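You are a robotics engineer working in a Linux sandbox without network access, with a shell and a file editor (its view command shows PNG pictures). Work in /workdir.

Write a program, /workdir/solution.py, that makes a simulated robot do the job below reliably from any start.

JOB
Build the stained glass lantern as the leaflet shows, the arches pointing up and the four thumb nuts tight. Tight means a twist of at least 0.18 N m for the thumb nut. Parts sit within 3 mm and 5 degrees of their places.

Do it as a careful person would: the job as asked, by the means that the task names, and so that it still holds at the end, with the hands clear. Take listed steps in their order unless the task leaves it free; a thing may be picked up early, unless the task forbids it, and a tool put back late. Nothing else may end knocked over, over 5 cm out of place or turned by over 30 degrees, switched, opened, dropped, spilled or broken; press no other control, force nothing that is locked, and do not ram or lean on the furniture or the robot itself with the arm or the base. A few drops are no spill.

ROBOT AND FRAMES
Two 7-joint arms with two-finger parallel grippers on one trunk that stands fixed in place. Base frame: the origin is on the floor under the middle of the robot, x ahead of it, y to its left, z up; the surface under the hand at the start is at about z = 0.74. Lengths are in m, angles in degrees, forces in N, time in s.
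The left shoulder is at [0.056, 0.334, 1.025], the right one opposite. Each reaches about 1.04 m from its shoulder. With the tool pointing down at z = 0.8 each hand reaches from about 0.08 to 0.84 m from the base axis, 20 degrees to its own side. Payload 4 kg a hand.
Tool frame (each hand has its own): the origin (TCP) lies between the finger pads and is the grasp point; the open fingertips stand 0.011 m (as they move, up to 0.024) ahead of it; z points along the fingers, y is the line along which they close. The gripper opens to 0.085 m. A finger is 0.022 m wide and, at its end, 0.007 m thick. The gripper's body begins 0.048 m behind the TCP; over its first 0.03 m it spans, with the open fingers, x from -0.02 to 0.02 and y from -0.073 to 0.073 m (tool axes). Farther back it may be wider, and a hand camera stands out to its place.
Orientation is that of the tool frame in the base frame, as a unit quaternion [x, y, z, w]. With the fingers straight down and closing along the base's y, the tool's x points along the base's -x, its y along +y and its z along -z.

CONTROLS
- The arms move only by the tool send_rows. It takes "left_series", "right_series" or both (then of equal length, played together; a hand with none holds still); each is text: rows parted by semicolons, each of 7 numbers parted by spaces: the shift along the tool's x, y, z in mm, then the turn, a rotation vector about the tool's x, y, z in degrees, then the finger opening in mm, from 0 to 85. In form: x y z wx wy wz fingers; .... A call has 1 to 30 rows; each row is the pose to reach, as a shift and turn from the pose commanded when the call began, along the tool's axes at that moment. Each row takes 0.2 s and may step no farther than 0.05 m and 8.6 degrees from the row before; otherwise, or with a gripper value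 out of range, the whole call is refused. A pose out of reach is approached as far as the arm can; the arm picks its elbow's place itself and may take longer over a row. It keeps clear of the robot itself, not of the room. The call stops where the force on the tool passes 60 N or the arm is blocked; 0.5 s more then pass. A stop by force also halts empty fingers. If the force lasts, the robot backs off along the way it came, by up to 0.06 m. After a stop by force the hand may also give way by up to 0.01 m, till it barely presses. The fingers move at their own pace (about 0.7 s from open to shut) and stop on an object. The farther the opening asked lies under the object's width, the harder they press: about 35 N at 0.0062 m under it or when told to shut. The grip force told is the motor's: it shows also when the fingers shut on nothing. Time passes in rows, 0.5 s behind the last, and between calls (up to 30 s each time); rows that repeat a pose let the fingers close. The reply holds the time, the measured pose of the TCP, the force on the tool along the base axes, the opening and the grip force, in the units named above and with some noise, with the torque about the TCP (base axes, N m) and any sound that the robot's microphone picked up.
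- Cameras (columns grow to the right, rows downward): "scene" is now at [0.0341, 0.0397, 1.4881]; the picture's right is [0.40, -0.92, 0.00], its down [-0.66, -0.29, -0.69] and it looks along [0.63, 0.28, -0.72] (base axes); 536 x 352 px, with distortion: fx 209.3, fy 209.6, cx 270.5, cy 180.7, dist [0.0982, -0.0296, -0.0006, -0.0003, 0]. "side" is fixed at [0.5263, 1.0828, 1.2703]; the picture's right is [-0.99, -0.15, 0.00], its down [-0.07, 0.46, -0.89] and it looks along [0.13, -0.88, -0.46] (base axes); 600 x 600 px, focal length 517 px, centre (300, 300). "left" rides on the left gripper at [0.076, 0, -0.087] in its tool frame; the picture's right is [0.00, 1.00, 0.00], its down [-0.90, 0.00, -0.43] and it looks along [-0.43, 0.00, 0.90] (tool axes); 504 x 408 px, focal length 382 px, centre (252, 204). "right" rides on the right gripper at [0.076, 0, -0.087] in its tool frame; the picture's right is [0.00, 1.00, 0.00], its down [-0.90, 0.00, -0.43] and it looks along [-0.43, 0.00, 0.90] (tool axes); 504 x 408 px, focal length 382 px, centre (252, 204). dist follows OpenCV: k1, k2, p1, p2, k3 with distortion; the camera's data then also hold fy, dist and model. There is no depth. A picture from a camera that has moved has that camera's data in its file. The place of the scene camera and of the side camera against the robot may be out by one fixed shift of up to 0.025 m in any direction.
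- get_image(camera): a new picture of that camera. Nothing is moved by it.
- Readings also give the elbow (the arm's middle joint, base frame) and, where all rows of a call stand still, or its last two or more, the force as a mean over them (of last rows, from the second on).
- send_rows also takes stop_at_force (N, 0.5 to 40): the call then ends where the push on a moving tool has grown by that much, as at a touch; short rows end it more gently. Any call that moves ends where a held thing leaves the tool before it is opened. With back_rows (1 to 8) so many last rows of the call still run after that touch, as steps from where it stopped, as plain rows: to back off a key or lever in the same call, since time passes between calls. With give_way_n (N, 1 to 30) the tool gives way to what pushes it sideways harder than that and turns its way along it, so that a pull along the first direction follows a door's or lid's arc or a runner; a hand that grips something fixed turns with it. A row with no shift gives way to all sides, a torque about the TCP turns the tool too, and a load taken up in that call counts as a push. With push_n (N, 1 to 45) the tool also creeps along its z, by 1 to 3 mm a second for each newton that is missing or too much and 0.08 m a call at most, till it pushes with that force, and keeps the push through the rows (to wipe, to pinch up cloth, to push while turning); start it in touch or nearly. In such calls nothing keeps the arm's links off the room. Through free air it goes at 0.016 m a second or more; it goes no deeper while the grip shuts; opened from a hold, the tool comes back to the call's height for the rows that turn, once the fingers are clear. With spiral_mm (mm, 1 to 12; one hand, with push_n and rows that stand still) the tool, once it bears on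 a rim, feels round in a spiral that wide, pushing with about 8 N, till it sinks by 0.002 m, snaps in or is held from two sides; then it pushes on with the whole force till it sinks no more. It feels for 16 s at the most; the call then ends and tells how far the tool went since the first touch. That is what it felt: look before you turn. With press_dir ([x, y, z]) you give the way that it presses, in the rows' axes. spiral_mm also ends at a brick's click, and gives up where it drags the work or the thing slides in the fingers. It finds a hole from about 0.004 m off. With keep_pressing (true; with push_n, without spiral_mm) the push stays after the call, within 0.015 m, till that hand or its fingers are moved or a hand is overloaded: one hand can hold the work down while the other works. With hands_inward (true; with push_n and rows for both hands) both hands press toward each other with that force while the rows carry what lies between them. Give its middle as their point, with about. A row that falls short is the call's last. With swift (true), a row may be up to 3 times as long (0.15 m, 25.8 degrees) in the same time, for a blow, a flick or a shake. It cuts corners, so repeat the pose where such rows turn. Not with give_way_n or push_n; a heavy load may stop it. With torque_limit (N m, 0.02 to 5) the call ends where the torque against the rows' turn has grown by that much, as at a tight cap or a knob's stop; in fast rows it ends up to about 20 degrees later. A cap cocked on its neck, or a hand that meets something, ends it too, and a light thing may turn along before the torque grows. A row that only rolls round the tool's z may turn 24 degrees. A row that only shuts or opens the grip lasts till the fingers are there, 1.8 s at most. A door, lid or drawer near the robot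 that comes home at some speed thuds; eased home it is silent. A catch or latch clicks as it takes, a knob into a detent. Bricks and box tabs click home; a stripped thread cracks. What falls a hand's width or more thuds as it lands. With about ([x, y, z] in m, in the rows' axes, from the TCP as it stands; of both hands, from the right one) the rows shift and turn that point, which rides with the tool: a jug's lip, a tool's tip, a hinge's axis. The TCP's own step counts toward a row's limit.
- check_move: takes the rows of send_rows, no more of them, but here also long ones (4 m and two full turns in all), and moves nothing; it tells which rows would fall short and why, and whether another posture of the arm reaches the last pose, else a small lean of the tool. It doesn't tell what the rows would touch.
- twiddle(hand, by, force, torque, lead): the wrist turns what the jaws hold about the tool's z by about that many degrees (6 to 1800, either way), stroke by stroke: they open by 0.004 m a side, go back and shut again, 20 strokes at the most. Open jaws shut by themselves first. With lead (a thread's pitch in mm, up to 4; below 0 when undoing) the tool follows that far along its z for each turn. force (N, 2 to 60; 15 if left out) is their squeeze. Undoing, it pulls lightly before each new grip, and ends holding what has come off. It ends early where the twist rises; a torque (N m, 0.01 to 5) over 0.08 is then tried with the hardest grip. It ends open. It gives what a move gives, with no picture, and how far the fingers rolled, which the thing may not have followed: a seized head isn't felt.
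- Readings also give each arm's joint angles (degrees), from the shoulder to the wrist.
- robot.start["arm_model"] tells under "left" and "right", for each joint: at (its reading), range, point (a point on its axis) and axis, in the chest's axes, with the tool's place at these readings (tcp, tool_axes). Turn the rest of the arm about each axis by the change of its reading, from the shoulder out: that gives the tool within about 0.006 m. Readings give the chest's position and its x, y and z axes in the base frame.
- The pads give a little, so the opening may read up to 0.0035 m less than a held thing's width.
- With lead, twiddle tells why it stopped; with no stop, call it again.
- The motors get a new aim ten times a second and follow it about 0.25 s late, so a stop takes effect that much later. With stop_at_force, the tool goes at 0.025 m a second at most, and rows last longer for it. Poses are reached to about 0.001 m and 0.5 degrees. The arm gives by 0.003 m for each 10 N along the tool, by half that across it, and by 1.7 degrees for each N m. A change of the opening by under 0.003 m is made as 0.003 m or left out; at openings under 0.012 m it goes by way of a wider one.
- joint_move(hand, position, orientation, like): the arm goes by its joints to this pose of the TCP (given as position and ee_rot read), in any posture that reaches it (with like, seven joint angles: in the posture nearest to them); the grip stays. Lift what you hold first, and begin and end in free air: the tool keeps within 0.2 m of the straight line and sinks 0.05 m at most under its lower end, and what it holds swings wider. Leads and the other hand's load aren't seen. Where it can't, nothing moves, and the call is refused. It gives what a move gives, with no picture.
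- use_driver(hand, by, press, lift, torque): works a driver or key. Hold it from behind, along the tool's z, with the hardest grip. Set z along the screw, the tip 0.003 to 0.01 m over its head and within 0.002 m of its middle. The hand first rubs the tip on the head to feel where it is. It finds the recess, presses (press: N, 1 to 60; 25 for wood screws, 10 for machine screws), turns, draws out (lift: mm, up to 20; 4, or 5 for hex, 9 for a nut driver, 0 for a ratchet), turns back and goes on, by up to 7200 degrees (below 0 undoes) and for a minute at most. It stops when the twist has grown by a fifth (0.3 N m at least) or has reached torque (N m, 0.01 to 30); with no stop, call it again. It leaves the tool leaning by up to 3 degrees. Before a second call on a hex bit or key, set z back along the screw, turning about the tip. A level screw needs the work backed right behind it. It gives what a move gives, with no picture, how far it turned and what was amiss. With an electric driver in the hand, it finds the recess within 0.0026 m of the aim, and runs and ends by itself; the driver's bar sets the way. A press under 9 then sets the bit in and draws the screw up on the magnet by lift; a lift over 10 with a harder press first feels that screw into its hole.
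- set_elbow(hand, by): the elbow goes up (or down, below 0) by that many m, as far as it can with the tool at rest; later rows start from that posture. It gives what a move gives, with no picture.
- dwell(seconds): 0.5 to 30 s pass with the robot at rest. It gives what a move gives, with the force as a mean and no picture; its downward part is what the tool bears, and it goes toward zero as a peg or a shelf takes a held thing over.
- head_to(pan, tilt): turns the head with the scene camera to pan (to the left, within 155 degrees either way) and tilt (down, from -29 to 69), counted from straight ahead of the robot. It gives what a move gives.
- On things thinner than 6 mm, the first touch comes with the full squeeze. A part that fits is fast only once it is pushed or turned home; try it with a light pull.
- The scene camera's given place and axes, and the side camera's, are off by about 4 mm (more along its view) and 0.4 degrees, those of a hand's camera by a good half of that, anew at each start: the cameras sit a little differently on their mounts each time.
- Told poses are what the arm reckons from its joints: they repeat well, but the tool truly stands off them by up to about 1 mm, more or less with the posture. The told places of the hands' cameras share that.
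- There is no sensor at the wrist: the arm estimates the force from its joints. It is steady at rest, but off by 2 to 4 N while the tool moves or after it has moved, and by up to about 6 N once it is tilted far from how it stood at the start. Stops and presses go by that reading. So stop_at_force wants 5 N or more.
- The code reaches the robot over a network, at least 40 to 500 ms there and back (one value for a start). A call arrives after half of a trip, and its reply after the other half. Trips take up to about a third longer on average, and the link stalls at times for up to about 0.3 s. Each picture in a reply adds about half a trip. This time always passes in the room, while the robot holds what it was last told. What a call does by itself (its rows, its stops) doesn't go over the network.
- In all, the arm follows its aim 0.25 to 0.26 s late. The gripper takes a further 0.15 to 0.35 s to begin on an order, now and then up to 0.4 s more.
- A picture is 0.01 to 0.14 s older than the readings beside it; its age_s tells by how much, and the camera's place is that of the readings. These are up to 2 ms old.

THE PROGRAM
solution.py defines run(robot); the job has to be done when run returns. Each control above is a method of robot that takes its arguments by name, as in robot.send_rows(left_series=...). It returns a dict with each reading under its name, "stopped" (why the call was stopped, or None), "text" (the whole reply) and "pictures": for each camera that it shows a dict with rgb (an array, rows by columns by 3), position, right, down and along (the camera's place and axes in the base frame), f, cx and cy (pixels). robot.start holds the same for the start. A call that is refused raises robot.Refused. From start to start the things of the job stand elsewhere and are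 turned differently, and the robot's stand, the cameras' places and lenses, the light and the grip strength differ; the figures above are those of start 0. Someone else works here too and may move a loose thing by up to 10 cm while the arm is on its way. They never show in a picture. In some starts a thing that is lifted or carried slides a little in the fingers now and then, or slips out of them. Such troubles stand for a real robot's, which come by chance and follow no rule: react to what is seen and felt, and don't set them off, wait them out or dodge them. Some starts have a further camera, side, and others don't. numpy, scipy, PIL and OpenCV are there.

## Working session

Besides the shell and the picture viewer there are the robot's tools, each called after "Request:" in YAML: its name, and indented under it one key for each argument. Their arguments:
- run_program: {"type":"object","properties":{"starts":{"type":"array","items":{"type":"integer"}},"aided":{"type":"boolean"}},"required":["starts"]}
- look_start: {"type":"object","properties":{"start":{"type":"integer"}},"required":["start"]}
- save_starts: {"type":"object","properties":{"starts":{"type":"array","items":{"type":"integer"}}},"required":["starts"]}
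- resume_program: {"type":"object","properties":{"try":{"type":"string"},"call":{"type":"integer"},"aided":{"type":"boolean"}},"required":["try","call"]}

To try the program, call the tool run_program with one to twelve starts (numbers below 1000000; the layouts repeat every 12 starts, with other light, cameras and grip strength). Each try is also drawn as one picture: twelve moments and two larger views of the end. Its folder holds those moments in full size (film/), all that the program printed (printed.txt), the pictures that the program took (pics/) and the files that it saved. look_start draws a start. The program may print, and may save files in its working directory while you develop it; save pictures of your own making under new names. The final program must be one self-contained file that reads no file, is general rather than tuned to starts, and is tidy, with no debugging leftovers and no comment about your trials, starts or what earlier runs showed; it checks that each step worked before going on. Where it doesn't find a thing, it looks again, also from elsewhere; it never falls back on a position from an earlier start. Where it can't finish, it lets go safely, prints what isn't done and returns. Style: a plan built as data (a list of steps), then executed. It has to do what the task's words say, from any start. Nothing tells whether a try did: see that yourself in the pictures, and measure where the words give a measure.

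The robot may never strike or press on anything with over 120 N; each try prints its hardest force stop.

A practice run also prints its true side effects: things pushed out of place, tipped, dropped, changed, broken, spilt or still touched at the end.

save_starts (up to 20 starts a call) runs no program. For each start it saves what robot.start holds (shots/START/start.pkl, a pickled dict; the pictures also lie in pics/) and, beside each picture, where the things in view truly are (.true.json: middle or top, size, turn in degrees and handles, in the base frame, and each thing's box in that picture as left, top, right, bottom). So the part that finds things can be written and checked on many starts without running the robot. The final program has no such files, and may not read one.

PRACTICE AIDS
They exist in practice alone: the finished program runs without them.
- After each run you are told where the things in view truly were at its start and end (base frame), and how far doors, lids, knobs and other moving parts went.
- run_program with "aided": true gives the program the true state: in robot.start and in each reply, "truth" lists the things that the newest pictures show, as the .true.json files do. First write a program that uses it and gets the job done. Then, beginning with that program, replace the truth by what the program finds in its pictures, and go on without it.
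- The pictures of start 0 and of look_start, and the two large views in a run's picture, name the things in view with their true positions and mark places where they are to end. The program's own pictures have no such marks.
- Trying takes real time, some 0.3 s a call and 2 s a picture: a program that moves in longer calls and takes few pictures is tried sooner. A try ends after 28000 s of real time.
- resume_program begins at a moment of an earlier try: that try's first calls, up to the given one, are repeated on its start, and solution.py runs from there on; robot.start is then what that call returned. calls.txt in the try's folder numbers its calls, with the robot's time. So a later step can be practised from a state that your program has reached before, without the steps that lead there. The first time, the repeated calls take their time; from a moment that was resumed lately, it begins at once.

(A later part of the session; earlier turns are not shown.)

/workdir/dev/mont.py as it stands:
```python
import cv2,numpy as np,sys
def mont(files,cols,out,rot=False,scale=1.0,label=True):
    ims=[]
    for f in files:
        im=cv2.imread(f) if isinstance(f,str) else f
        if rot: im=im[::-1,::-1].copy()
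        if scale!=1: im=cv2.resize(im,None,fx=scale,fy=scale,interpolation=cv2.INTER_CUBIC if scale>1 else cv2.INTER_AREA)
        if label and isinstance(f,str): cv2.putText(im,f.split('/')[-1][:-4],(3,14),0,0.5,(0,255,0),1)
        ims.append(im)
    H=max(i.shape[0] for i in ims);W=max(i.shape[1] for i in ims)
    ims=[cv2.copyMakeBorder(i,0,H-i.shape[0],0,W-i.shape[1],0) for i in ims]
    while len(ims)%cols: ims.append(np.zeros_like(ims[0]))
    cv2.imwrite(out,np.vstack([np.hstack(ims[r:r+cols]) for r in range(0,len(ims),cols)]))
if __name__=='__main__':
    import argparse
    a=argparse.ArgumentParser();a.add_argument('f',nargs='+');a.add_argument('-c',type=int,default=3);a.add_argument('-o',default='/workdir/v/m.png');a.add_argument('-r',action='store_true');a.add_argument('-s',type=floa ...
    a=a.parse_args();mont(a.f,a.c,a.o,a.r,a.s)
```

```bash
cd /workdir; cat dev/lib.py dev/ov.py dev/sh.py tr.py; ls runs runs/010_start10; cat runs/010_start10/log.txt | cut -c1-220 | head -150
```

```text
import sys,glob,pickle,time; sys.path.insert(0,'/workdir/dev'); sys.path.insert(0,'/workdir')
exec(''.join(open(f).read() for f in sorted(glob.glob('/workdir/src/*.py'))))
from sh import load, mont
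from tr import truth
np.set_printoptions(precision=2,suppress=True,linewidth=170)
class FakeArm:
    def __init__(s,name): s.name=name; s.mount_error=np.eye(4); s.calibrated=False; s.load=None
def views_of(S,arms=None):
    arms=arms or {h:FakeArm(h) for h in('left','right')}; out=[]
    for s in S:
        h=s['h'];r=s['r'];a=arms[h]
        a.pose=shift(*np.array(r[h+'_position'])*1000);a.pose[:3,:3]=Rotation.from_quat(r[h+'_ee_rot']).as_matrix();a.gap=r[h+'_finger_gap']*1000
        out.append(View(s['pic'],a))
    return out
def overlay(v,things,others=None,scale=2,crop=True,gamma=0.8):
    im=cv2.resize((255*(v.rgb[:,:,::-1]/255)**gamma).astype(np.uint8),None,fx=scale,fy=scale,interpolation=cv2.INTER_CUBIC)
    U=[]
    for t in things:
        uv=(v.pixels(v.edges_of(t,others or things)[:,:3])+.5)*scale-.5; U.append(uv)
        for u in uv: im[min(int(round(u[1])),im.shape[0]-1),min(int(round(u[0])),im.shape[1]-1)]=(0,255,0); cv2.circle(im,(int(round(u[0])),int(round(u[1]))),1 if scale>1.5 else 0,(0,255,0),-1)
    U=np.vstack(U)
    if crop and len(U):
        lo=np.maximum(U.min(0)-25,0).astype(int); hi=(U.max(0)+25).astype(int); im=im[lo[1]:hi[1],lo[0]:hi[0]]
    return im
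def xyyaw(p): return np.r_[p[:3,3],swing_and_yaw(p)[1],swing_and_yaw(p)[0][:2]]
def bias(views,t,others=()):
    A=[];B=[];W=[]
    for i,v in enumerate(views):
        e=v.edges_of(t,others);o,c,g=v.measure(e,1.5);ok=(c>0.07)&(abs(o)<1)
        A.append((o*v.polarity)[ok]);B.append(o[ok])
    A=np.hstack(A);B=np.hstack(B);return round(float(np.median(A)),3),round(float(np.median(abs(B))),3),len(A)
# python3 dev/ov.py RUN v1 v2 ... : overlays of the fits made in these views
exec(open('/workdir/dev/lib.py').read())
KINDS={k.name:k for k in list(globals().values()) if isinstance(k,Kind)}
def shots(run):
    S=pickle.load(open(sorted(glob.glob(f'/workdir/runs/{run}*/shots.pkl'),key=len)[0],'rb'))
    return S
def getview(s):
    if s['pic']['rgb'].ndim<3: s['pic']['rgb']=cv2.imdecode(s['pic']['rgb'],1)
    a=FakeArm(s['h']); a.mount_error=s['mount']; a.calibrated=s['cal']
    T=[Thing(KINDS[k],p,n) for k,n,p,l in s['things']]
    a.load=next((t for t,x in zip(T,s['things']) if x[3]),None)
    return views_of([s],{s['h']:a})[0],T
def fitted(s):
    v,T=getview(s); out=[]
    for name,pcs in s['fits']:
        for k,p in pcs:
            t=min([t for t in T if t.kind.name==k],key=lambda t:norm(t.place-p[:3,3]),default=None)
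            if t is None: t=Thing(KINDS[k],p); T.append(t)
            t.pose=p
            if t not in out: out.append(t)
    if v.load: v.load_solids=v.load.solids(1)
    return v,T,out
if __name__=='__main__':
    import argparse
    a=argparse.ArgumentParser();a.add_argument('run');a.add_argument('i',nargs='*',type=int);a.add_argument('-c',type=int,default=3);a.add_argument('-s',type=float,default=1.2);a.add_argument('-n',action='store_true');a.add_argument('--crop',type=int,nargs=4)
    a=a.parse_args();S=shots(a.run);ims=[]
    for i in a.i:
        v,T,out=fitted(S[i])
        im=overlay(v,out,T,a.s,False) if out and not a.n else cv2.resize((255*(v.rgb[:,:,::-1]/255)**.8).astype(np.uint8),None,fx=a.s,fy=a.s,interpolation=cv2.INTER_CUBIC)
        if a.crop: c=(np.array(a.crop)*a.s).astype(int); im=im[c[1]:c[3],c[0]:c[2]].copy()
        cv2.putText(im,str(i),(3,14),0,0.5,(0,255,255),1); ims.append(im)
    mont(ims,min(a.c,len(ims)),'/workdir/v/m.png')
import pickle,sys,cv2,glob,numpy as np
sys.path.insert(0,'/workdir/dev')
from mont import mont
def load(run):
    return pickle.load(open(glob.glob(f'/workdir/runs/{run}*/shots.pkl')[0],'rb'))
if __name__=='__main__':
    import argparse
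    a=argparse.ArgumentParser();a.add_argument('run');a.add_argument('i',nargs='*',type=int);a.add_argument('-c',type=int,default=3);a.add_argument('-s',type=float,default=1);a.add_argument('--crop',type=int,nargs=4)
    a=a.parse_args();S=load(a.run);ims=[]
    for i in (a.i or range(len(S))):
        im=S[i]['pic']['rgb'][:,:,::-1].copy()
        if a.crop: im=im[a.crop[1]:a.crop[3],a.crop[0]:a.crop[2]].copy()
        im=cv2.resize(im,None,fx=a.s,fy=a.s,interpolation=cv2.INTER_CUBIC)
        cv2.putText(im,'%d %s'%(i,S[i]['tag']),(3,14),0,0.5,(0,255,0),1);ims.append(im)
    mont(ims,a.c,'/workdir/v/m.png')
import json,glob,pickle,sys
def truth(s):
    T=[]
    for f in sorted(glob.glob(f'/workdir/shots/{s}/pics/*.true.json')):
        for t in json.load(open(f))['things']:
            if not any(u['name']==t['name'] and u['centre']==t['centre'] for u in T): T.append(t)
    return T
if __name__=='__main__':
  for s in sys.argv[1:]:
    d=pickle.load(open(f'shots/{s}/start.pkl','rb'))
    print('--',s,d['left_position'],d['left_ee_rot'],d['right_position'],d['right_ee_rot'],d['chest position'],d['head pan, tilt'])
    for t in sorted(truth(s),key=lambda t:t['name']):
        print('  ',t['name'],t['centre'],t['size'],t['yaw'],t['tilt'],t['foot_top_z'],{k:v for k,v in t.items() if k not in('name','centre','size','yaw','tilt','foot_top_z','box')} or '')
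runs:
002_start7
003_start7
004_start0
004_start1
004_start10
004_start11
004_start19
004_start2
004_start3
004_start4
004_start5
004_start6
004_start8
004_start9
005_start10
006_start10
007_start22
008_start12
008_start13
008_start14
008_start15
008_start16
008_start17
008_start18
008_start20
008_start21
008_start23
008_start31
008_start34
009_start0
009_start1
009_start10
009_start11
009_start2
009_start3
009_start4
009_start5
009_start6
009_start7
009_start8
009_start9
010_start10
011_start10

runs/010_start10:
calls.txt
film
film.png
log.txt
pics
printed.txt
shots.pkl
solution.py
* survey | call 0
   seek ('base', np.True_, array([548.23,  76.4 , 740.  ,   0.  ,   0.  ,   2.79]))
   seek ('pane rack', np.True_, array([628.44, 215.99, 740.  ,   0.  ,   0.  ,  90.02]))
   seek ('post holder', np.True_, array([ 533.99, -110.76,  740.  ,    0.  ,   -0.  ,   68.79]))
   seek ('crown plate', np.True_, array([546.83, 413.79, 740.  ,   0.  ,   0.  ,  24.5 ]))
   seek ('roof', np.True_, array([820.14,   8.98, 740.  ,   0.  ,  -0.  ,   0.  ]))
   seek ('candle', np.True_, array([704.24, -71.31, 740.  ,   0.  ,   0.  ,  -0.  ]))
   seek ('thumb nut', np.True_, array([ 708.63, -246.91,  740.  ,   -0.  ,    0.  ,    0.  ]))
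   seek ('thumb nut', np.True_, array([ 579.86, -295.29,  740.  ,    0.  ,   -0.  ,    0.  ]))
   seek ('thumb nut', np.True_, array([694.48,  29.66, 740.  ,   0.  ,   0.  ,  -0.  ]))
   seek ('thumb nut', np.True_, array([ 882.8 , -125.51,  740.  ,   -0.  ,   -0.  ,   -0.  ]))
* study_base | call 19
   fit v12 base 0.93 n 979 d [-2.31 -0.37 -2.99  0.   -0.   -0.04] at [545.92  76.03 737.01   0.    -0.     2.75]
   calib [-1.68  0.48 -3.15  0.06  0.15  0.14] per view [0.13 0.14 0.21]
   face_front (array([ 0.  ,  0.15,  0.01, -0.  ], dtype=float32), array([547.42,  76.52, 739.76,   0.  ,  -0.  ,  92.66]))
   fit v18 pane rack 0.95 n 768 d [-1.77  0.   -0.94  0.   -0.   -0.1 ] at [626.67 216.   739.06   0.    -0.    89.93]
   fit v19 pane rack 0.87 n 768 d [ 0.36  0.13 -0.4   0.   -0.   -0.06] at [627.03 216.12 739.6    0.    -0.    89.87]
   name_panes ([('green pane', array([705., 216.])), ('blue pane', array([653., 216.])), ('yellow pane', array([601., 216.])), ('red pane', array([549., 216.]))], array([[ 0.7 , -0.53,  0.73,  0.76],
       [ 0.94,  1.  ,  0.99,  0.99]]))
* mount candle | call 40
* study_base right | call 40
   fit v22 base 0.97 n 946 d [ 0.62 -2.83  2.49 -0.   -0.    0.12] at [548.05  73.69 742.25   0.    -0.    92.78]
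   calib [-0.56 -1.09  2.13  0.02 -0.14 -0.07] per view [0.16 0.1  0.22]
   face_front (array([ 0.08, -0.01,  0.02,  0.01], dtype=float32), array([547.34,  74.82, 740.22,   0.  ,  -0.  ,  92.81]))
   fit v28 candle 0.87 n 155 d [ 0.37  0.42 -0.38 -0.    0.    0.  ] at [704.61 -70.89 739.62  -0.     0.     0.  ]
   fit v29 candle 0.75 n 155 d [-0.28 -0.04 -0.74 -0.    0.    0.  ] at [704.33 -70.92 739.26  -0.     0.     0.  ]
   take ('right', 'tilt 0 roll -8 spare 36 gap 37.6', array([ 0.3,  0.7, -0.3]), array([ 25.8,  67.9,  13.8,  37.6, -13. ,  75.1,  -2.2]))
   fit v30 candle 0.70 n 131 d [-0.62  0.42  1.14  0.04 -0.35  0.  ] at [704.03 -71.04 758.86  -0.05   0.35   0.  ]
   fit v31 candle 0.76 n 124 d [ 0.28 -0.16 -0.16  0.16  0.04  0.01] at [547.    74.75 787.71   0.14   0.02   2.88]
   fit v31 base 0.84 n 545 d [-0.23 -0.18  0.01  0.   -0.    0.02] at [547.1   74.64 740.22   0.    -0.    92.84]
   fit v32 candle 0.74 n 124 d [-0.39  0.01 -0.08  0.1   0.02  0.01] at [547.11  75.01 770.08   0.24   0.03   2.87]
   fit v32 base 0.81 n 498 d [-0.25  0.    0.16  0.   -0.    0.03] at [546.85  74.65 740.39   0.    -0.    92.87]
   fit v33 candle 0.76 n 124 d [ 0.13 -0.01  0.18 -0.03 -0.02 -0.  ] at [547.49  74.63 769.61  -0.23  -0.14   2.87]
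   fit v33 base 0.82 n 496 d [ 0.07 -0.01  0.06  0.    0.    0.07] at [546.92  74.63 740.45   0.    -0.    92.94]
   fit v34 candle 0.77 n 123 d [-0.17 -0.15  0.2  -0.01 -0.01  0.01] at [546.27  74.41 769.21  -0.24  -0.13   2.86]
   fit v34 base 0.80 n 498 d [-0.18  0.06 -0.25  0.   -0.   -0.08] at [546.74  74.69 740.2    0.    -0.    92.86]
   fit v35 candle 0.77 n 131 d [-0.08  0.3  -0.53 -0.09 -0.01 -0.02] at [546.91  74.65 769.04   0.14   0.5    2.88]
   fit v35 base 0.82 n 493 d [ 0.11 -0.28  0.29  0.    0.    0.09] at [546.85  74.42 740.48   0.    -0.    92.95]
   fit v36 candle 0.77 n 123 d [ 0.02 -0.29  0.38  0.15  0.02  0.03] at [547.45  75.04 768.95   0.26  -0.05   2.86]
   fit v36 base 0.81 n 490 d [-0.02  0.33 -0.33  0.    0.   -0.01] at [546.82  74.75 740.15   0.    -0.    92.94]
   align (array([ 0.64,  0.26, -0.2 ,  0.26, -0.07, -0.08]), 'spare 91', array([-0.3,  1.4, -3.1]))
   lower ('12.0 left 0.60', 'F', array([-2.5,  0.2, -0.8]), None)
   fit v37 base 0.95 n 994 d [ 0.43 -0.06 -0.19  0.   -0.   -0.13] at [547.25  74.69 739.96   0.    -0.    92.81]
   fit v37 candle 0.86 n 132 d [ 0.16 -0.22  0.32  0.02 -0.07  0.  ] at [547.41  74.48 757.28   0.02  -0.07   2.81]
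   inspect ('candle', array([ 0.15, -0.23,  0.32,  0.02, -0.07,  0.  ]))
* mount post | call 80
   fit v38 post holder 0.82 n 1368 d [ 0.45  3.11 -0.63  0.    0.   -0.05] at [ 534.44 -107.66  739.37    0.      0.     68.74]
   fit v38 post 0.70 n 258 d [ 0.12  0.07 -0.03  0.01 -0.01  0.11] at [515.78 -64.87 745.97   0.01  -0.01  68.85]
   fit v39 post holder 0.87 n 1255 d [ 0.07  0.   -0.48 -0.   -0.   -0.07] at [ 534.51 -107.65  739.52   -0.     -0.     68.67]
   fit v39 post 0.83 n 255 d [-0.08 -0.01 -0.04  0.03  0.07 -0.37] at [515.82 -64.85 745.94   0.04   0.07  68.41]
   take ('left', 'tilt 0 roll 20 spare 111 gap 19.9', array([ 0.8, -0.7,  3.9]), array([ 28.2,  52.5, -27.9,  65. ,  23.6,  67.8, -34.1]))
   fit v40 post 0.88 n 252 d [-1.23 -0.59  1.24 -0.34  0.22  0.07] at [515.79 -63.5  765.1   -0.28  -0.1   68.34]
   fit v41 post 0.85 n 243 d [-0.05  0.14  0.68 -0.01  0.06  0.54] at [595.79  30.43 896.01  -0.32  -0.18  92.21]
   fit v41 base 0.93 n 816 d [ 0.26  1.48 -0.2   0.   -0.   -0.19] at [547.51  76.17 739.76   0.    -0.    92.62]
   fit v42 post 0.82 n 238 d [0.07 0.11 0.27 0.05 0.2  0.28] at [595.85  32.66 877.05   0.31  -0.12  92.39]
   fit v42 base 0.89 n 781 d [-0.07  0.1  -0.04  0.   -0.    0.04] at [547.44  76.27 739.72   0.    -0.    92.66]
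   fit v43 post 0.83 n 239 d [-0.25 -0.05 -0.07  0.12  0.02  0.11] at [595.75  33.6  878.32   0.31  -0.14  92.27]
   fit v43 base 0.91 n 781 d [-0.07 -0.01  0.11  0.   -0.   -0.04] at [547.37  76.25 739.83   0.    -0.    92.63]
   fit v44 post 0.86 n 252 d [-0.39 -0.35  0.52 -0.19  0.21 -0.13] at [595.18  31.75 877.3   -0.33   0.08  92.87]
   fit v44 base 0.88 n 785 d [-0.01  0.25  0.    0.   -0.    0.02] at [547.36  76.5  739.83   0.    -0.    92.64]
   fit v45 post 0.86 n 252 d [-0.23 -0.09  0.3  -0.03  0.   -0.13] at [595.18  31.66 877.2   -0.35  -0.04  92.99]
   fit v45 base 0.88 n 785 d [-0.    0.01  0.    0.   -0.    0.  ] at [547.36  76.51 739.83   0.    -0.    92.65]
   fit v46 post 0.84 n 238 d [0.27 0.47 0.07 0.11 0.09 0.15] at [595.28  33.14 877.94   0.21   0.01  92.37]
   fit v46 base 0.90 n 798 d [ 0.2  -0.18 -0.2   0.   -0.   -0.  ] at [547.56  76.33 739.63   0.    -0.    92.65]
   align (array([ 0.65,  0.32,  0.3 ,  0.  , -0.21, -0.27]), 'spare 54', array([ 0.4, -2. ,  0.1]))
   lower ('12.0 left -0.60', 'F', array([-0.9, -0.9,  3.1]), None)
   lower ('106.4 left 0.90', 'F', array([-4.4, -0.5,  3.7]), None)
   lower ('9.4 left 2.40', 'F', array([-2.8, -0.6,  0.2]), "stopped in row 8 (left hand): the force on the tool changed by as much as was asked; the commanded pose now lies on the row's line, as far along as the tool got
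   fit v47 base 0.88 n 1128 d [-0.04 -0.12  0.15  0.   -0.   -0.03] at [547.52  76.21 739.79   0.    -0.    92.61]
   fit v47 post 0.80 n 253 d [-0.08 -0.1  -0.67  0.05 -0.13  0.24] at [595.49  32.25 751.12   0.05  -0.13  92.86]
   inspect ('post', array([-0.1 ,  0.09, -0.67, -0.14, -0.05,  0.24]))
* mount post | call 110
   fit v48 post holder 0.80 n 1037 d [ 0.08  0.27 -1.49  0.    0.   -0.2 ] at [ 534.59 -107.39  738.51    0.      0.     68.47]
   fit v48 post 0.71 n 258 d [-0.07 -0.3  -0.02  0.07  0.2   0.28] at [ 491.71 -126.27  745.98    0.07    0.2    68.75]
   fit v49 post holder 0.85 n 973 d [-0.01 -0.07 -0.51 -0.   -0.    0.16] at [ 534.58 -107.45  739.49   -0.     -0.     68.63]
   fit v49 post 0.92 n 255 d [-0.17 -0.09 -0.07 -0.12  0.01 -0.24] at [ 491.58 -126.54  745.91   -0.05    0.21   68.67]
   take ('left', 'tilt 0 roll 26 spare 87 gap 19.9', array([ 0. , -0.1,  2.9]), array([ 35.6,  55.7, -26.9,  57.7,  23.1,  71.3, -38.2]))
   fit v50 post 0.87 n 238 d [-0.3  -0.88  0.97 -0.34  0.08  0.19] at [ 491.64 -126.18  765.14   -0.34    0.04   68.48]
   fit v51 post 0.81 n 252 d [-0.25 -0.24  0.71 -0.    0.83  0.4 ] at [592.03 124.68 895.84  -0.05  -0.78  92.27]
   fit v51 base 0.87 n 1079 d [ 0.21  0.18  0.23  0.    0.   -0.06] at [547.74  76.39 740.02   0.    -0.    92.55]
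   fit v52 post 0.73 n 252 d [-0.29 -0.29  0.1   0.04  0.58  0.19] at [593.46 123.94 877.45  -0.11  -0.9   92.08]
   fit v52 base 0.87 n 1029 d [-0.1   0.14  0.01  0.    0.   -0.02] at [547.64  76.53 740.03   0.    -0.    92.54]
   fit v53 post 0.73 n 252 d [ 0.06  0.3  -0.09  0.03  0.24 -0.  ] at [591.59 124.06 878.04  -0.1    0.23  92.89]
   fit v53 base 0.89 n 1045 d [ 0.18 -0.19  0.26  0.    0.    0.01] at [547.81  76.34 740.29   0.    -0.    92.54]
   fit v54 post 0.77 n 243 d [ 0.1   0.06  0.15  0.03 -0.11  0.13] at [592.01 125.01 878.88   0.05  -0.23  92.3 ]
   fit v54 base 0.88 n 1039 d [-0.2   0.16  0.05  0.    0.    0.01] at [547.62  76.5  740.34   0.    -0.    92.56]
   fit v55 post 0.76 n 253 d [ 0.02 -0.29 -0.01 -0.01  0.02 -0.08] at [591.35 124.49 877.8    0.05  -0.25  92.38]
   fit v55 base 0.88 n 1043 d [ 0.18 -0.03  0.01  0.    0.   -0.01] at [547.79  76.47 740.34   0.    -0.    92.55]
   fit v56 post 0.75 n 253 d [ 0.15  0.13  0.47 -0.07 -0.05  0.05] at [590.83 125.4  878.24   0.42   0.39  92.9 ]
   fit v56 base 0.88 n 1061 d [ 0.14  0.16 -0.14  0.    0.   -0.02] at [547.93  76.63 740.21   0.    -0.    92.53]
   align (array([ 0.83,  0.99,  0.03,  0.37, -0.44,  0.37]), 'spare 89', array([-0.5, -0.2,  0.6]))
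   lower ('12.0 left -0.50', 'F', array([0.6, 0.3, 1.7]), None)
   lower ('106.5 left 0.10', 'F', array([-4.1,  1.4,  3.3]), None)
   lower ('8.6 left 2.60', 'F', array([-1.7, -1.5,  2.8]), "stopped in row 8 (left hand): the force on the tool changed by as much as was asked; the commanded pose now lies on the row's line, as far along as the tool got
   fit v57 base 0.88 n 1410 d [-0.45 -0.53 -0.25  0.   -0.   -0.08] at [547.48  76.1  739.96   0.    -0.    92.45]
   fit v57 post 0.84 n 253 d [-0.38 -0.05 -0.71  0.07 -0.2  -0.31] at [591.09 123.98 751.25   0.07  -0.2   92.14]
   inspect ('post', array([-0.03,  0.38, -0.71, -0.2 , -0.06, -0.31]))
* mount post | call 139
   fit v58 post holder 0.81 n 838 d [-0.46  0.12 -1.42  0.   -0.   -0.05] at [ 534.11 -107.33  738.58    0.     -0.     68.58]
   fit v58 post 0.81 n 258 d [ 0.24  0.18 -0.02  0.18  0.08  0.08] at [577.12 -88.48 745.98   0.18   0.08  68.66]
   fit v59 post holder 0.80 n 788 d [ 0.13 -0.25 -0.93 -0.   -0.    0.17] at [ 534.24 -107.58  739.07   -0.     -0.     68.75]
   fit v59 post 0.88 n 255 d [-0.12 -0.04 -0.07 -0.    0.21 -0.23] at [577.07 -88.64 745.91   0.18   0.29  68.59]
   take ('left', 'tilt 0 roll 18 spare 51 gap 19.9', array([-0.1, -0.7,  3.5]), array([ 30.7,  61.3, -25.8,  44.5,  23. ,  77.8, -27.5]))
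   fit v60 post 0.83 n 251 d [-0.88 -1.36  1.37 -0.32  0.64 -0.02] at [578.08 -87.97 764.95  -0.53  -0.48  68.62]
   fit v61 post 0.83 n 241 d [ 0.12  0.43  0.45  0.05 -0.09  0.72] at [498.72 119.91 896.31  -0.04   0.25  91.85]
   fit v61 base 0.83 n 964 d [0.39 0.08 0.53 0.   0.   0.02] at [547.87  76.18 740.49   0.    -0.    92.47]
   fit v62 post 0.84 n 237 d [0.12 0.09 0.31 0.03 0.01 0.39] at [500.25 120.14 878.09   0.11  -0.22  91.92]
   fit v62 base 0.82 n 965 d [-0.02 -0.08 -0.11  0.    0.   -0.08] at [547.85  76.1  740.38   0.    -0.    92.39]
   fit v63 post 0.88 n 237 d [-0.24  0.    0.14  0.09 -0.    0.08] at [499.8  119.81 878.86  -0.04   0.24  92.41]
   fit v63 base 0.79 n 958 d [ 0.31  0.08  0.5  -0.    0.   -0.14] at [548.16  76.18 740.88   0.    -0.    92.25]
   fit v64 post 0.88 n 240 d [-0.02 -0.08 -0.03 -0.1   0.07  0.  ] at [500.5  120.48 879.29   0.11  -0.28  92.4 ]
   fit v64 base 0.88 n 988 d [-0.45  0.09 -0.04  0.   -0.    0.3 ] at [547.71  76.27 740.84   0.    -0.    92.55]
   fit v65 post 0.87 n 248 d [-0.23 -0.2   0.01 -0.01 -0.06 -0.02] at [499.56 120.39 878.88  -0.03   0.24  92.43]
   fit v65 base 0.89 n 959 d [-0.3   0.16 -0.3   0.   -0.    0.06] at [547.41  76.43 740.54   0.    -0.    92.61]
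   align (array([ 0.1 , -0.2 ,  0.35,  0.24,  0.02, -0.18]), 'spare 167', array([-1. ,  0.2,  1.1]))
   lower ('12.0 left -0.80', 'F', array([-0.8, -1.6,  2.6]), None)
   lower ('106.2 left 0.00', 'F', array([-5.8, -1.9,  4.4]), None)
   lower ('8.5 left 0.40', 'F', array([-6.2, -1.4,  2.3]), None)
   fit v66 base 0.78 n 1158 d [ 0.11 -0.08  0.21  0.    0.    0.04] at [547.52  76.34 740.75   0.    -0.    92.65]
   fit v66 post 0.61 n 249 d [-0.43  0.24 -1.1   0.16 -0.17  0.14] at [499.01 120.4  751.65   0.16  -0.17  92.79]
   inspect ('post', array([ 0.26,  0.42, -1.1 , -0.18, -0.15,  0.14]))
* mount post | call 165
   fit v67 post holder 0.82 n 495 d [ 0.49 -1.27 -1.08  0.   -0.   -0.24] at [ 534.73 -108.85  738.92    0.     -0.     68.51]
   fit v67 post 0.73 n 258 d [ 0.06 -0.17 -0.01 -0.02  0.11 -0.03] at [ 553.4  -151.82  745.99   -0.02    0.11   68.48]
   fit v68 post holder 0.83 n 489 d [-0.29  0.28 -0.89  0.   -0.   -0.02] at [ 534.44 -108.57  739.11    0.     -0.     68.49]
   fit v68 post 0.88 n 252 d [-0.03  0.11 -0.07  0.15  0.07  0.29] at [ 553.06 -151.43  745.92    0.13    0.18   68.75]
   take ('right', 'tilt 0 roll -42 spare 192 gap 19.9', array([0. , 0.4, 0.6]), array([ 34.9,  40.9,  25.4,  87. , -19.8,  56.3, -25.3]))
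   fit v69 post 0.85 n 232 d [-0.15  0.07  0.81  0.06  0.13 -0.12] at [ 553.25 -152.26  765.41   -0.11   -0.13   68.87]
   fit v70 post 0.84 n 232 d [-0.81 -0.09 -0.15 -0.06  0.12  0.06] at [503.27  28.43 898.26   0.05   0.06  92.42]
   fit v70 base 0.80 n 1240 d [ 0.31 -1.28  0.71 -0.    0.    0.14] at [547.84  75.06 741.46   0.    -0.    92.8 ]
   fit v71 post 0.81 n 233 d [-0.25  0.07  0.62 -0.12  0.18  0.4 ] at [503.78  26.44 879.14   0.05  -0.12  92.59]
   fit v71 base 0.81 n 1205 d [ 0.21 -0.19  0.21 -0.    0.    0.02] at [548.05  74.87 741.67   0.    -0.    92.82]
   fit v72 post 0.82 n 232 d [ 0.06 -0.09  0.36  0.09  0.07 -0.26] at [504.76  26.6  879.58   0.03  -0.18  92.85]
   fit v72 base 0.80 n 1220 d [-0.05  0.01 -0.19 -0.    0.    0.02] at [548.    74.88 741.49   0.    -0.    92.83]
   fit v73 post 0.84 n 232 d [-0.13 -0.    0.05  0.01  0.02 -0.06] at [504.67  26.62 879.63   0.04  -0.2   92.91]
   fit v73 base 0.82 n 1227 d [-0.18  0.05 -0.24 -0.    0.    0.02] at [547.81  74.93 741.24   0.    -0.    92.86]
   fit v74 post 0.81 n 228 d [-0.19 -0.51  0.09 -0.06 -0.07 -0.01] at [503.52  27.57 878.85  -0.03   0.33  92.92]
   fit v74 base 0.81 n 1204 d [-0.04  0.14  0.2  -0.    0.   -0.07] at [547.77  75.06 741.45   0.    -0.    92.78]
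   fit v75 post 0.80 n 233 d [0.01 0.7  0.04 0.12 0.19 0.66] at [504.91  26.66 879.59   0.11  -0.31  92.25]
   fit v75 base 0.81 n 1229 d [ 0.17 -0.1  -0.32 -0.    0.    0.06] at [547.94  74.96 741.13   0.    -0.    92.84]
   align (array([-0.11, -0.63,  0.46, -0.31, -0.09, -0.58]), 'spare 96', array([ 0.4,  0.7, -1.8]))
   lower ('12.0 left -0.50', 'F', array([1.2, 0.5, 1.3]), None)
   lower ('106.5 left 0.70', 'F', array([-3.3, -1.1,  0.4]), None)
   lower ('9.2 left 2.80', 'F', array([-4.1,  1. , -0.3]), "stopped in row 7 (right hand): the force on the tool changed by as much as was asked; the commanded pose now lies on the row's line, as far along as the tool go
   fit v76 base 0.77 n 1388 d [-0.05 -0.22  0.76 -0.    0.   -0.15] at [547.89  74.74 741.89   0.    -0.    92.69]
   fit v76 post 0.76 n 252 d [-0.47 -0.17 -0.68  0.13 -0.2  -0.36] at [503.63  26.47 753.21   0.13  -0.2   92.33]
   inspect ('post', array([-0.15,  0.48, -0.68, -0.2 , -0.12, -0.36]))
* mount green pane | call 195
   fit v77 pane rack 0.91 n 914 d [-0.15  0.65 -0.7  -0.   -0.    0.14] at [626.88 216.77 738.89   0.    -0.    90.01]
   fit v77 green pane 0.87 n 181 d [ 0.35 -0.04 -0.01  0.01 -0.09 -0.36] at [705.24 216.75 745.99   0.01  -0.09  89.65]
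```

View /workdir/start0/pics/000_scene.png

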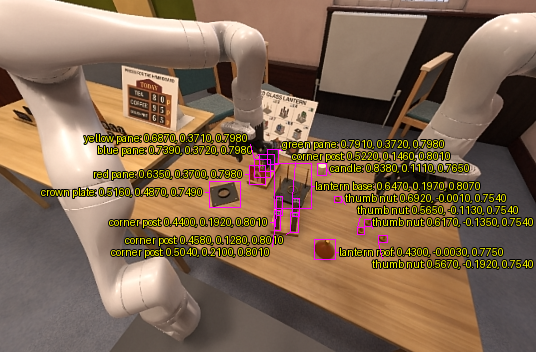

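```bash
cd /workdir; sed -n 150,260p runs/010_start10/log.txt | cut -c1-170 | grep -v "fit v.* base"; python3 dev/ov.py 010 78 79 80 83 -c 2 -s 1.5 -n
```

```text
   fit v77 green pane 0.87 n 181 d [ 0.35 -0.04 -0.01  0.01 -0.09 -0.36] at [705.24 216.75 745.99   0.01  -0.09  89.65]
   fit v78 pane rack 0.86 n 634 d [-0.32 -0.03 -0.79 -0.   -0.    0.04] at [626.57 216.75 739.21  -0.    -0.    90.05]
   fit v78 green pane 0.81 n 179 d [ 0.02 -0.22 -0.04  0.2  -0.03  0.13] at [704.94 216.56 745.95   0.21  -0.11  89.82]
   take ('left', 'tilt 0 roll -80 spare 63 gap 4.0', array([ 0.6, -1.2,  3.3]), array([ -0.5,  60.7, -30.6,  48.1,  27.1,  76.8,  67.8]))
   fit v79 green pane 0.95 n 147 d [ 0.39  0.22  0.3  -0.06  0.8  -0.07] at [704.6  214.24 765.28  -0.8    0.06  89.9 ]
   fit v80 green pane 0.80 n 123 d [ 0.36 -0.21 -0.08 -0.27  1.38 -0.03] at [501.93  68.76 885.99  -1.54   0.08  92.68]
   fit v81 green pane 0.74 n 124 d [ 0.25 -0.21  0.15 -0.04 -0.34  0.05] at [502.09  73.94 866.66   0.1    0.01  92.63]
   fit v82 green pane 0.73 n 147 d [-0.37 -0.09 -0.08  0.16 -0.49  0.02] at [502.13  75.25 866.34   0.43  -0.13  92.44]
   fit v83 green pane 0.90 n 146 d [-0.04  0.28  0.22  0.19 -1.5  -0.18] at [501.71  78.24 865.04   1.62  -0.27  92.7 ]
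   fit v84 green pane 0.83 n 146 d [-0.06 -0.24  0.18 -0.11 -0.03  0.11] at [502.23  76.13 865.64   0.42   0.06  92.35]
   fit v85 green pane 0.86 n 146 d [-0.09  0.08  0.15 -0.03  0.05  0.12] at [501.73  74.21 866.2   -0.21   0.48  92.23]
   align (array([-0.22,  0.2 ,  0.25,  0.49,  0.19, -0.26]), 'spare 161', array([ 0.7, -1.3, -0.3]))
   lower ('12.0 left 0.40', 'F', array([-0.4, -0.6,  2.4]), None)
   lower ('89.4 left -0.20', 'F', array([-0.3, -0.1,  3. ]), None)
   lower ('8.3 left 0.80', 'F', array([ 1.4, -0.2,  4.5]), None)
   fit v86 green pane 0.98 n 56 d [ 0.    0.   -0.25  0.    0.   -0.03] at [501.78  74.75 757.7    0.     0.    92.47]
   inspect ('green pane', array([ 0.  , -0.  , -0.25,  0.  , -0.  , -0.03]))
* mount yellow pane | call 225
   fit v87 pane rack 0.95 n 816 d [ 0.75 -0.27 -1.08 -0.   -0.   -0.11] at [627.31 216.48 738.92  -0.    -0.    89.94]
   fit v87 yellow pane 0.91 n 181 d [ 0.36 -0.2  -0.01 -0.05 -0.25  0.06] at [601.67 216.3  745.99  -0.05  -0.25  90.  ]
   fit v88 pane rack 0.90 n 779 d [-0.47 -0.17 -0.71 -0.   -0.   -0.02] at [626.85 216.31 739.29  -0.    -0.    89.92]
   fit v88 yellow pane 0.87 n 180 d [ 0.28 -0.37 -0.03 -0.2  -0.08  0.24] at [601.48 215.76 745.96  -0.25  -0.33  90.23]
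   take ('left', 'tilt 0 roll -78 spare 163 gap 4.0', array([ 0., -1.,  3.]), array([ -4.7,  47.3, -31.1,  78.3,  25.8,  61.4,  59.4]))
   fit v89 yellow pane 0.86 n 146 d [-0.41  0.48 -0.65  0.38  1.    0.58] at [602.   213.98 766.94  -1.    -0.37  89.65]
   fit v90 yellow pane 0.88 n 120 d [ 1.04 -0.47  0.64 -0.36 -0.82 -1.62] at [ 549.77   30.67  884.57   -0.55    0.68 -175.98]
   fit v91 yellow pane 0.87 n 119 d [-0.07  0.01  0.12 -0.07 -0.09 -0.22] at [ 549.5    30.73  864.65    0.07    0.21 -177.24]
   fit v92 yellow pane 0.88 n 119 d [ 0.01 -0.05  0.06 -0.01  0.   -0.21] at [ 549.41   30.18  866.19    0.07    0.21 -176.92]
   fit v93 yellow pane 0.90 n 119 d [ 0.56 -0.04  0.25 -0.01 -0.01 -0.1 ] at [ 550.53   30.43  865.65    0.18   -0.24 -177.39]
   fit v94 yellow pane 0.85 n 136 d [-0.52 -0.63  0.07 -0.12  0.11  1.38] at [ 550.06   30.47  865.16   -0.53    0.1  -178.66]
   fit v95 yellow pane 0.88 n 166 d [ 0.09 -0.28 -0.07  0.3   0.1   0.64] at [ 551.26   31.34  865.96    0.35   -0.44 -178.39]
   align (array([-1.38, -1.01,  0.4 , -0.34,  0.46, -0.89]), 'spare 99', array([-0.4, -0.3,  0.6]))
   lower ('12.0 left 0.10', 'F', array([-0.6, -1.5,  2.3]), None)
   lower ('89.1 left 0.30', 'F', array([ 1.1, -0.3,  1.1]), None)
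   lower ('8.8 left 2.20', 'F', array([-1.6, -0.9,  6.3]), None)
   fit v96 yellow pane 0.89 n 56 d [ 0.01 -0.2  -0.24  0.16  0.   -0.07] at [ 549.84   30.38  757.26    0.16    0.   -177.56]
   inspect ('yellow pane', array([ 0.  ,  0.2 , -0.24, -0.16,  0.  , -0.07]))
* mount red pane | call 254
   fit v97 pane rack 0.89 n 661 d [ 0.89 -0.05 -1.2  -0.    0.   -0.05] at [627.73 216.26 738.8   -0.     0.    89.87]
   fit v97 red pane 0.75 n 182 d [-1.3  -0.14 -0.01 -0.01  0.6   0.61] at [548.43 216.29 745.99  -0.01   0.6   90.48]
   fit v98 pane rack 0.90 n 479 d [-0.42 -0.   -0.85 -0.   -0.   -0.  ] at [627.31 216.25 739.15  -0.    -0.    89.87]
   fit v98 red pane 0.87 n 180 d [ 1.57 -0.14  0.01 -0.09 -0.92 -0.42] at [549.59 216.15 746.    -0.09  -0.32  90.06]
   take ('left', 'tilt 0 roll -76 spare 211 gap 4.0', array([ 0.5, -0.6,  1.3]), array([ -6.6,  42.2, -32.7,  89.9,  25.9,  55.7,  55.7]))
   fit v99 red pane 0.84 n 147 d [ 0.29  0.6   0.23 -0.1   1.24 -0.14] at [549.3  214.3  765.58  -1.24   0.1   90.2 ]
   fit v100 red pane 0.87 n 119 d [ 0.98 -0.51  0.52 -0.19 -1.05 -1.66] at [ 545.16  122.56  883.24    0.02    1.03 -176.01]
   fit v101 red pane 0.92 n 120 d [-0.13 -0.07  0.08  0.1  -0.02 -0.31] at [ 545.11  122.09  866.05   -0.2     0.25 -177.07]
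   fit v102 red pane 0.82 n 119 d [0.41 0.13 0.16 0.06 0.49 0.35] at [ 547.26  122.39  864.81   -0.03   -0.81 -177.88]
   fit v103 red pane 0.82 n 119 d [-0.22  0.04  0.02  0.06  0.58  0.11] at [ 546.78  123.01  864.99    0.15   -0.47 -177.42]
   fit v104 red pane 0.71 n 120 d [ 0.22 -0.05  0.12  0.08  0.59 -0.16] at [ 547.34  122.02  865.76    0.13   -0.49 -177.37]
   fit v105 red pane 0.74 n 120 d [-0.14 -0.07  0.13 -0.11  0.68  0.05] at [ 546.75  122.33  864.95   -0.1    -0.83 -177.88]
   align (array([-1.09, -0.09, -0.31,  0.13,  0.82, -0.37]), 'spare 132', array([ 0.8, -1.1,  0. ]))
   lower ('12.0 left 8.30', 'F', array([ 2.6, -1.1,  2.7]), "stopped in row 8 (left hand): the force on the tool changed by as much as was asked; the commanded pose now l
   fit v106 red pane 0.69 n 121 d [-0.04  0.09  0.06  0.32  0.28  0.11] at [ 546.83  122.16  865.08    0.11   -0.53 -177.55]
   fit v107 red pane 0.68 n 122 d [0.12 0.02 0.03 0.06 0.2  0.03] at [ 546.97  122.14  865.45    0.06   -0.39 -177.57]
   fit v108 red pane 0.63 n 126 d [ 0.52 -0.32 -0.15 -0.34 -0.26 -0.57] at [ 546.55  122.7   865.86   -0.25    0.1  -176.53]
   fit v109 red pane 0.67 n 174 d [-0.24 -0.79 -0.13  0.39  1.49  2.22] at [546.85 124.54 864.67   0.66  -1.05 179.84]
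   fit v110 red pane 0.67 n 166 d [-0.57  0.24 -0.02  0.82 -1.37  0.3 ] at [ 542.85  126.8   864.93    1.38    1.41 -177.99]
   fit v111 red pane 0.70 n 164 d [-0.35 -0.02  0.36 -0.74 -0.54 -0.1 ] at [ 543.22  115.5   865.55   -1.86    0.59 -177.11]
   align (array([ 2.88,  6.33,  0.15,  1.83, -0.68,  0.42]), 'spare 134', array([-0.6, -1.8,  1. ]))
   lower ('12.0 left 7.50', 'F', array([ 0.2, -0.5,  3.9]), "stopped in row 8 (left hand): the force on the tool changed by as much as was asked; the commanded pose now l
   fit v112 red pane 0.75 n 167 d [ 0.28 -0.69  0.32 -0.24  0.48 -0.18] at [ 547.64  122.94  865.31    0.35   -0.75 -177.43]
   fit v113 red pane 0.80 n 167 d [-0.68  0.37  0.04 -0.05 -0.56  0.11] at [ 544.01  122.02  864.37   -0.44    0.48 -177.52]
   fit v114 red pane 0.75 n 171 d [ 0.33 -0.38  0.33 -0.03  0.48 -0.15] at [ 546.8   122.33  865.53    0.25   -0.45 -177.95]
   fit v115 red pane 0.78 n 172 d [ 0.1   0.34  0.09 -0.02  0.64 -0.01] at [ 546.82  123.1   865.13    0.14   -0.51 -177.48]
   fit v116 red pane 0.70 n 175 d [0.71 0.11 0.17 0.04 0.28 0.13] at [ 547.14  121.58  865.63    0.07   -0.57 -177.49]
   fit v117 red pane 0.75 n 173 d [-0.71 -0.22 -0.02  0.07  0.04 -0.15] at [ 546.93  122.96  865.08   -0.09   -0.26 -177.35]
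   align (array([-1.2 , -0.7 , -0.28,  0.1 ,  0.26,  0.18]), 'spare 129', array([3.4, 0.6, 0.3]))
   lower ('12.0 left 5.40', 'F', array([ 1.6, -0.7,  1.5]), "stopped in row 10 (left hand): the force on the tool changed by as much as was asked; the commanded pose now 
   fit v118 red pane 0.75 n 175 d [ 0.03 -0.14 -0.08  0.07  1.33  0.  ] at [ 547.04  121.77  865.29    0.15   -1.24 -177.36]
   fit v119 red pane 0.70 n 175 d [-0.31  0.24 -0.28 -0.01  0.5   0.16] at [ 547.03  121.9   866.26   -0.12   -0.48 -177.73]
   fit v120 red pane 0.72 n 175 d [-0.15 -0.02  0.03 -0.08 -0.13 -0.16] at [ 546.59  122.08  865.84   -0.08   -0.13 -177.58]
   fit v121 red pane 0.70 n 175 d [-0.07  0.   -0.06  0.01  0.14  0.05] at [ 546.18  122.44  864.91    0.06   -0.26 -177.52]
   fit v122 red pane 0.72 n 176 d [-0.14 -0.1  -0.09 -0.1   0.41 -0.01] at [ 546.51  122.41  865.12    0.2    -0.56 -177.51]
   fit v123 red pane 0.61 n 175 d [-0.24  0.17 -0.18  0.14  0.01  0.07] at [ 544.44  122.26  865.32   -0.26    0.46 -177.45]
```

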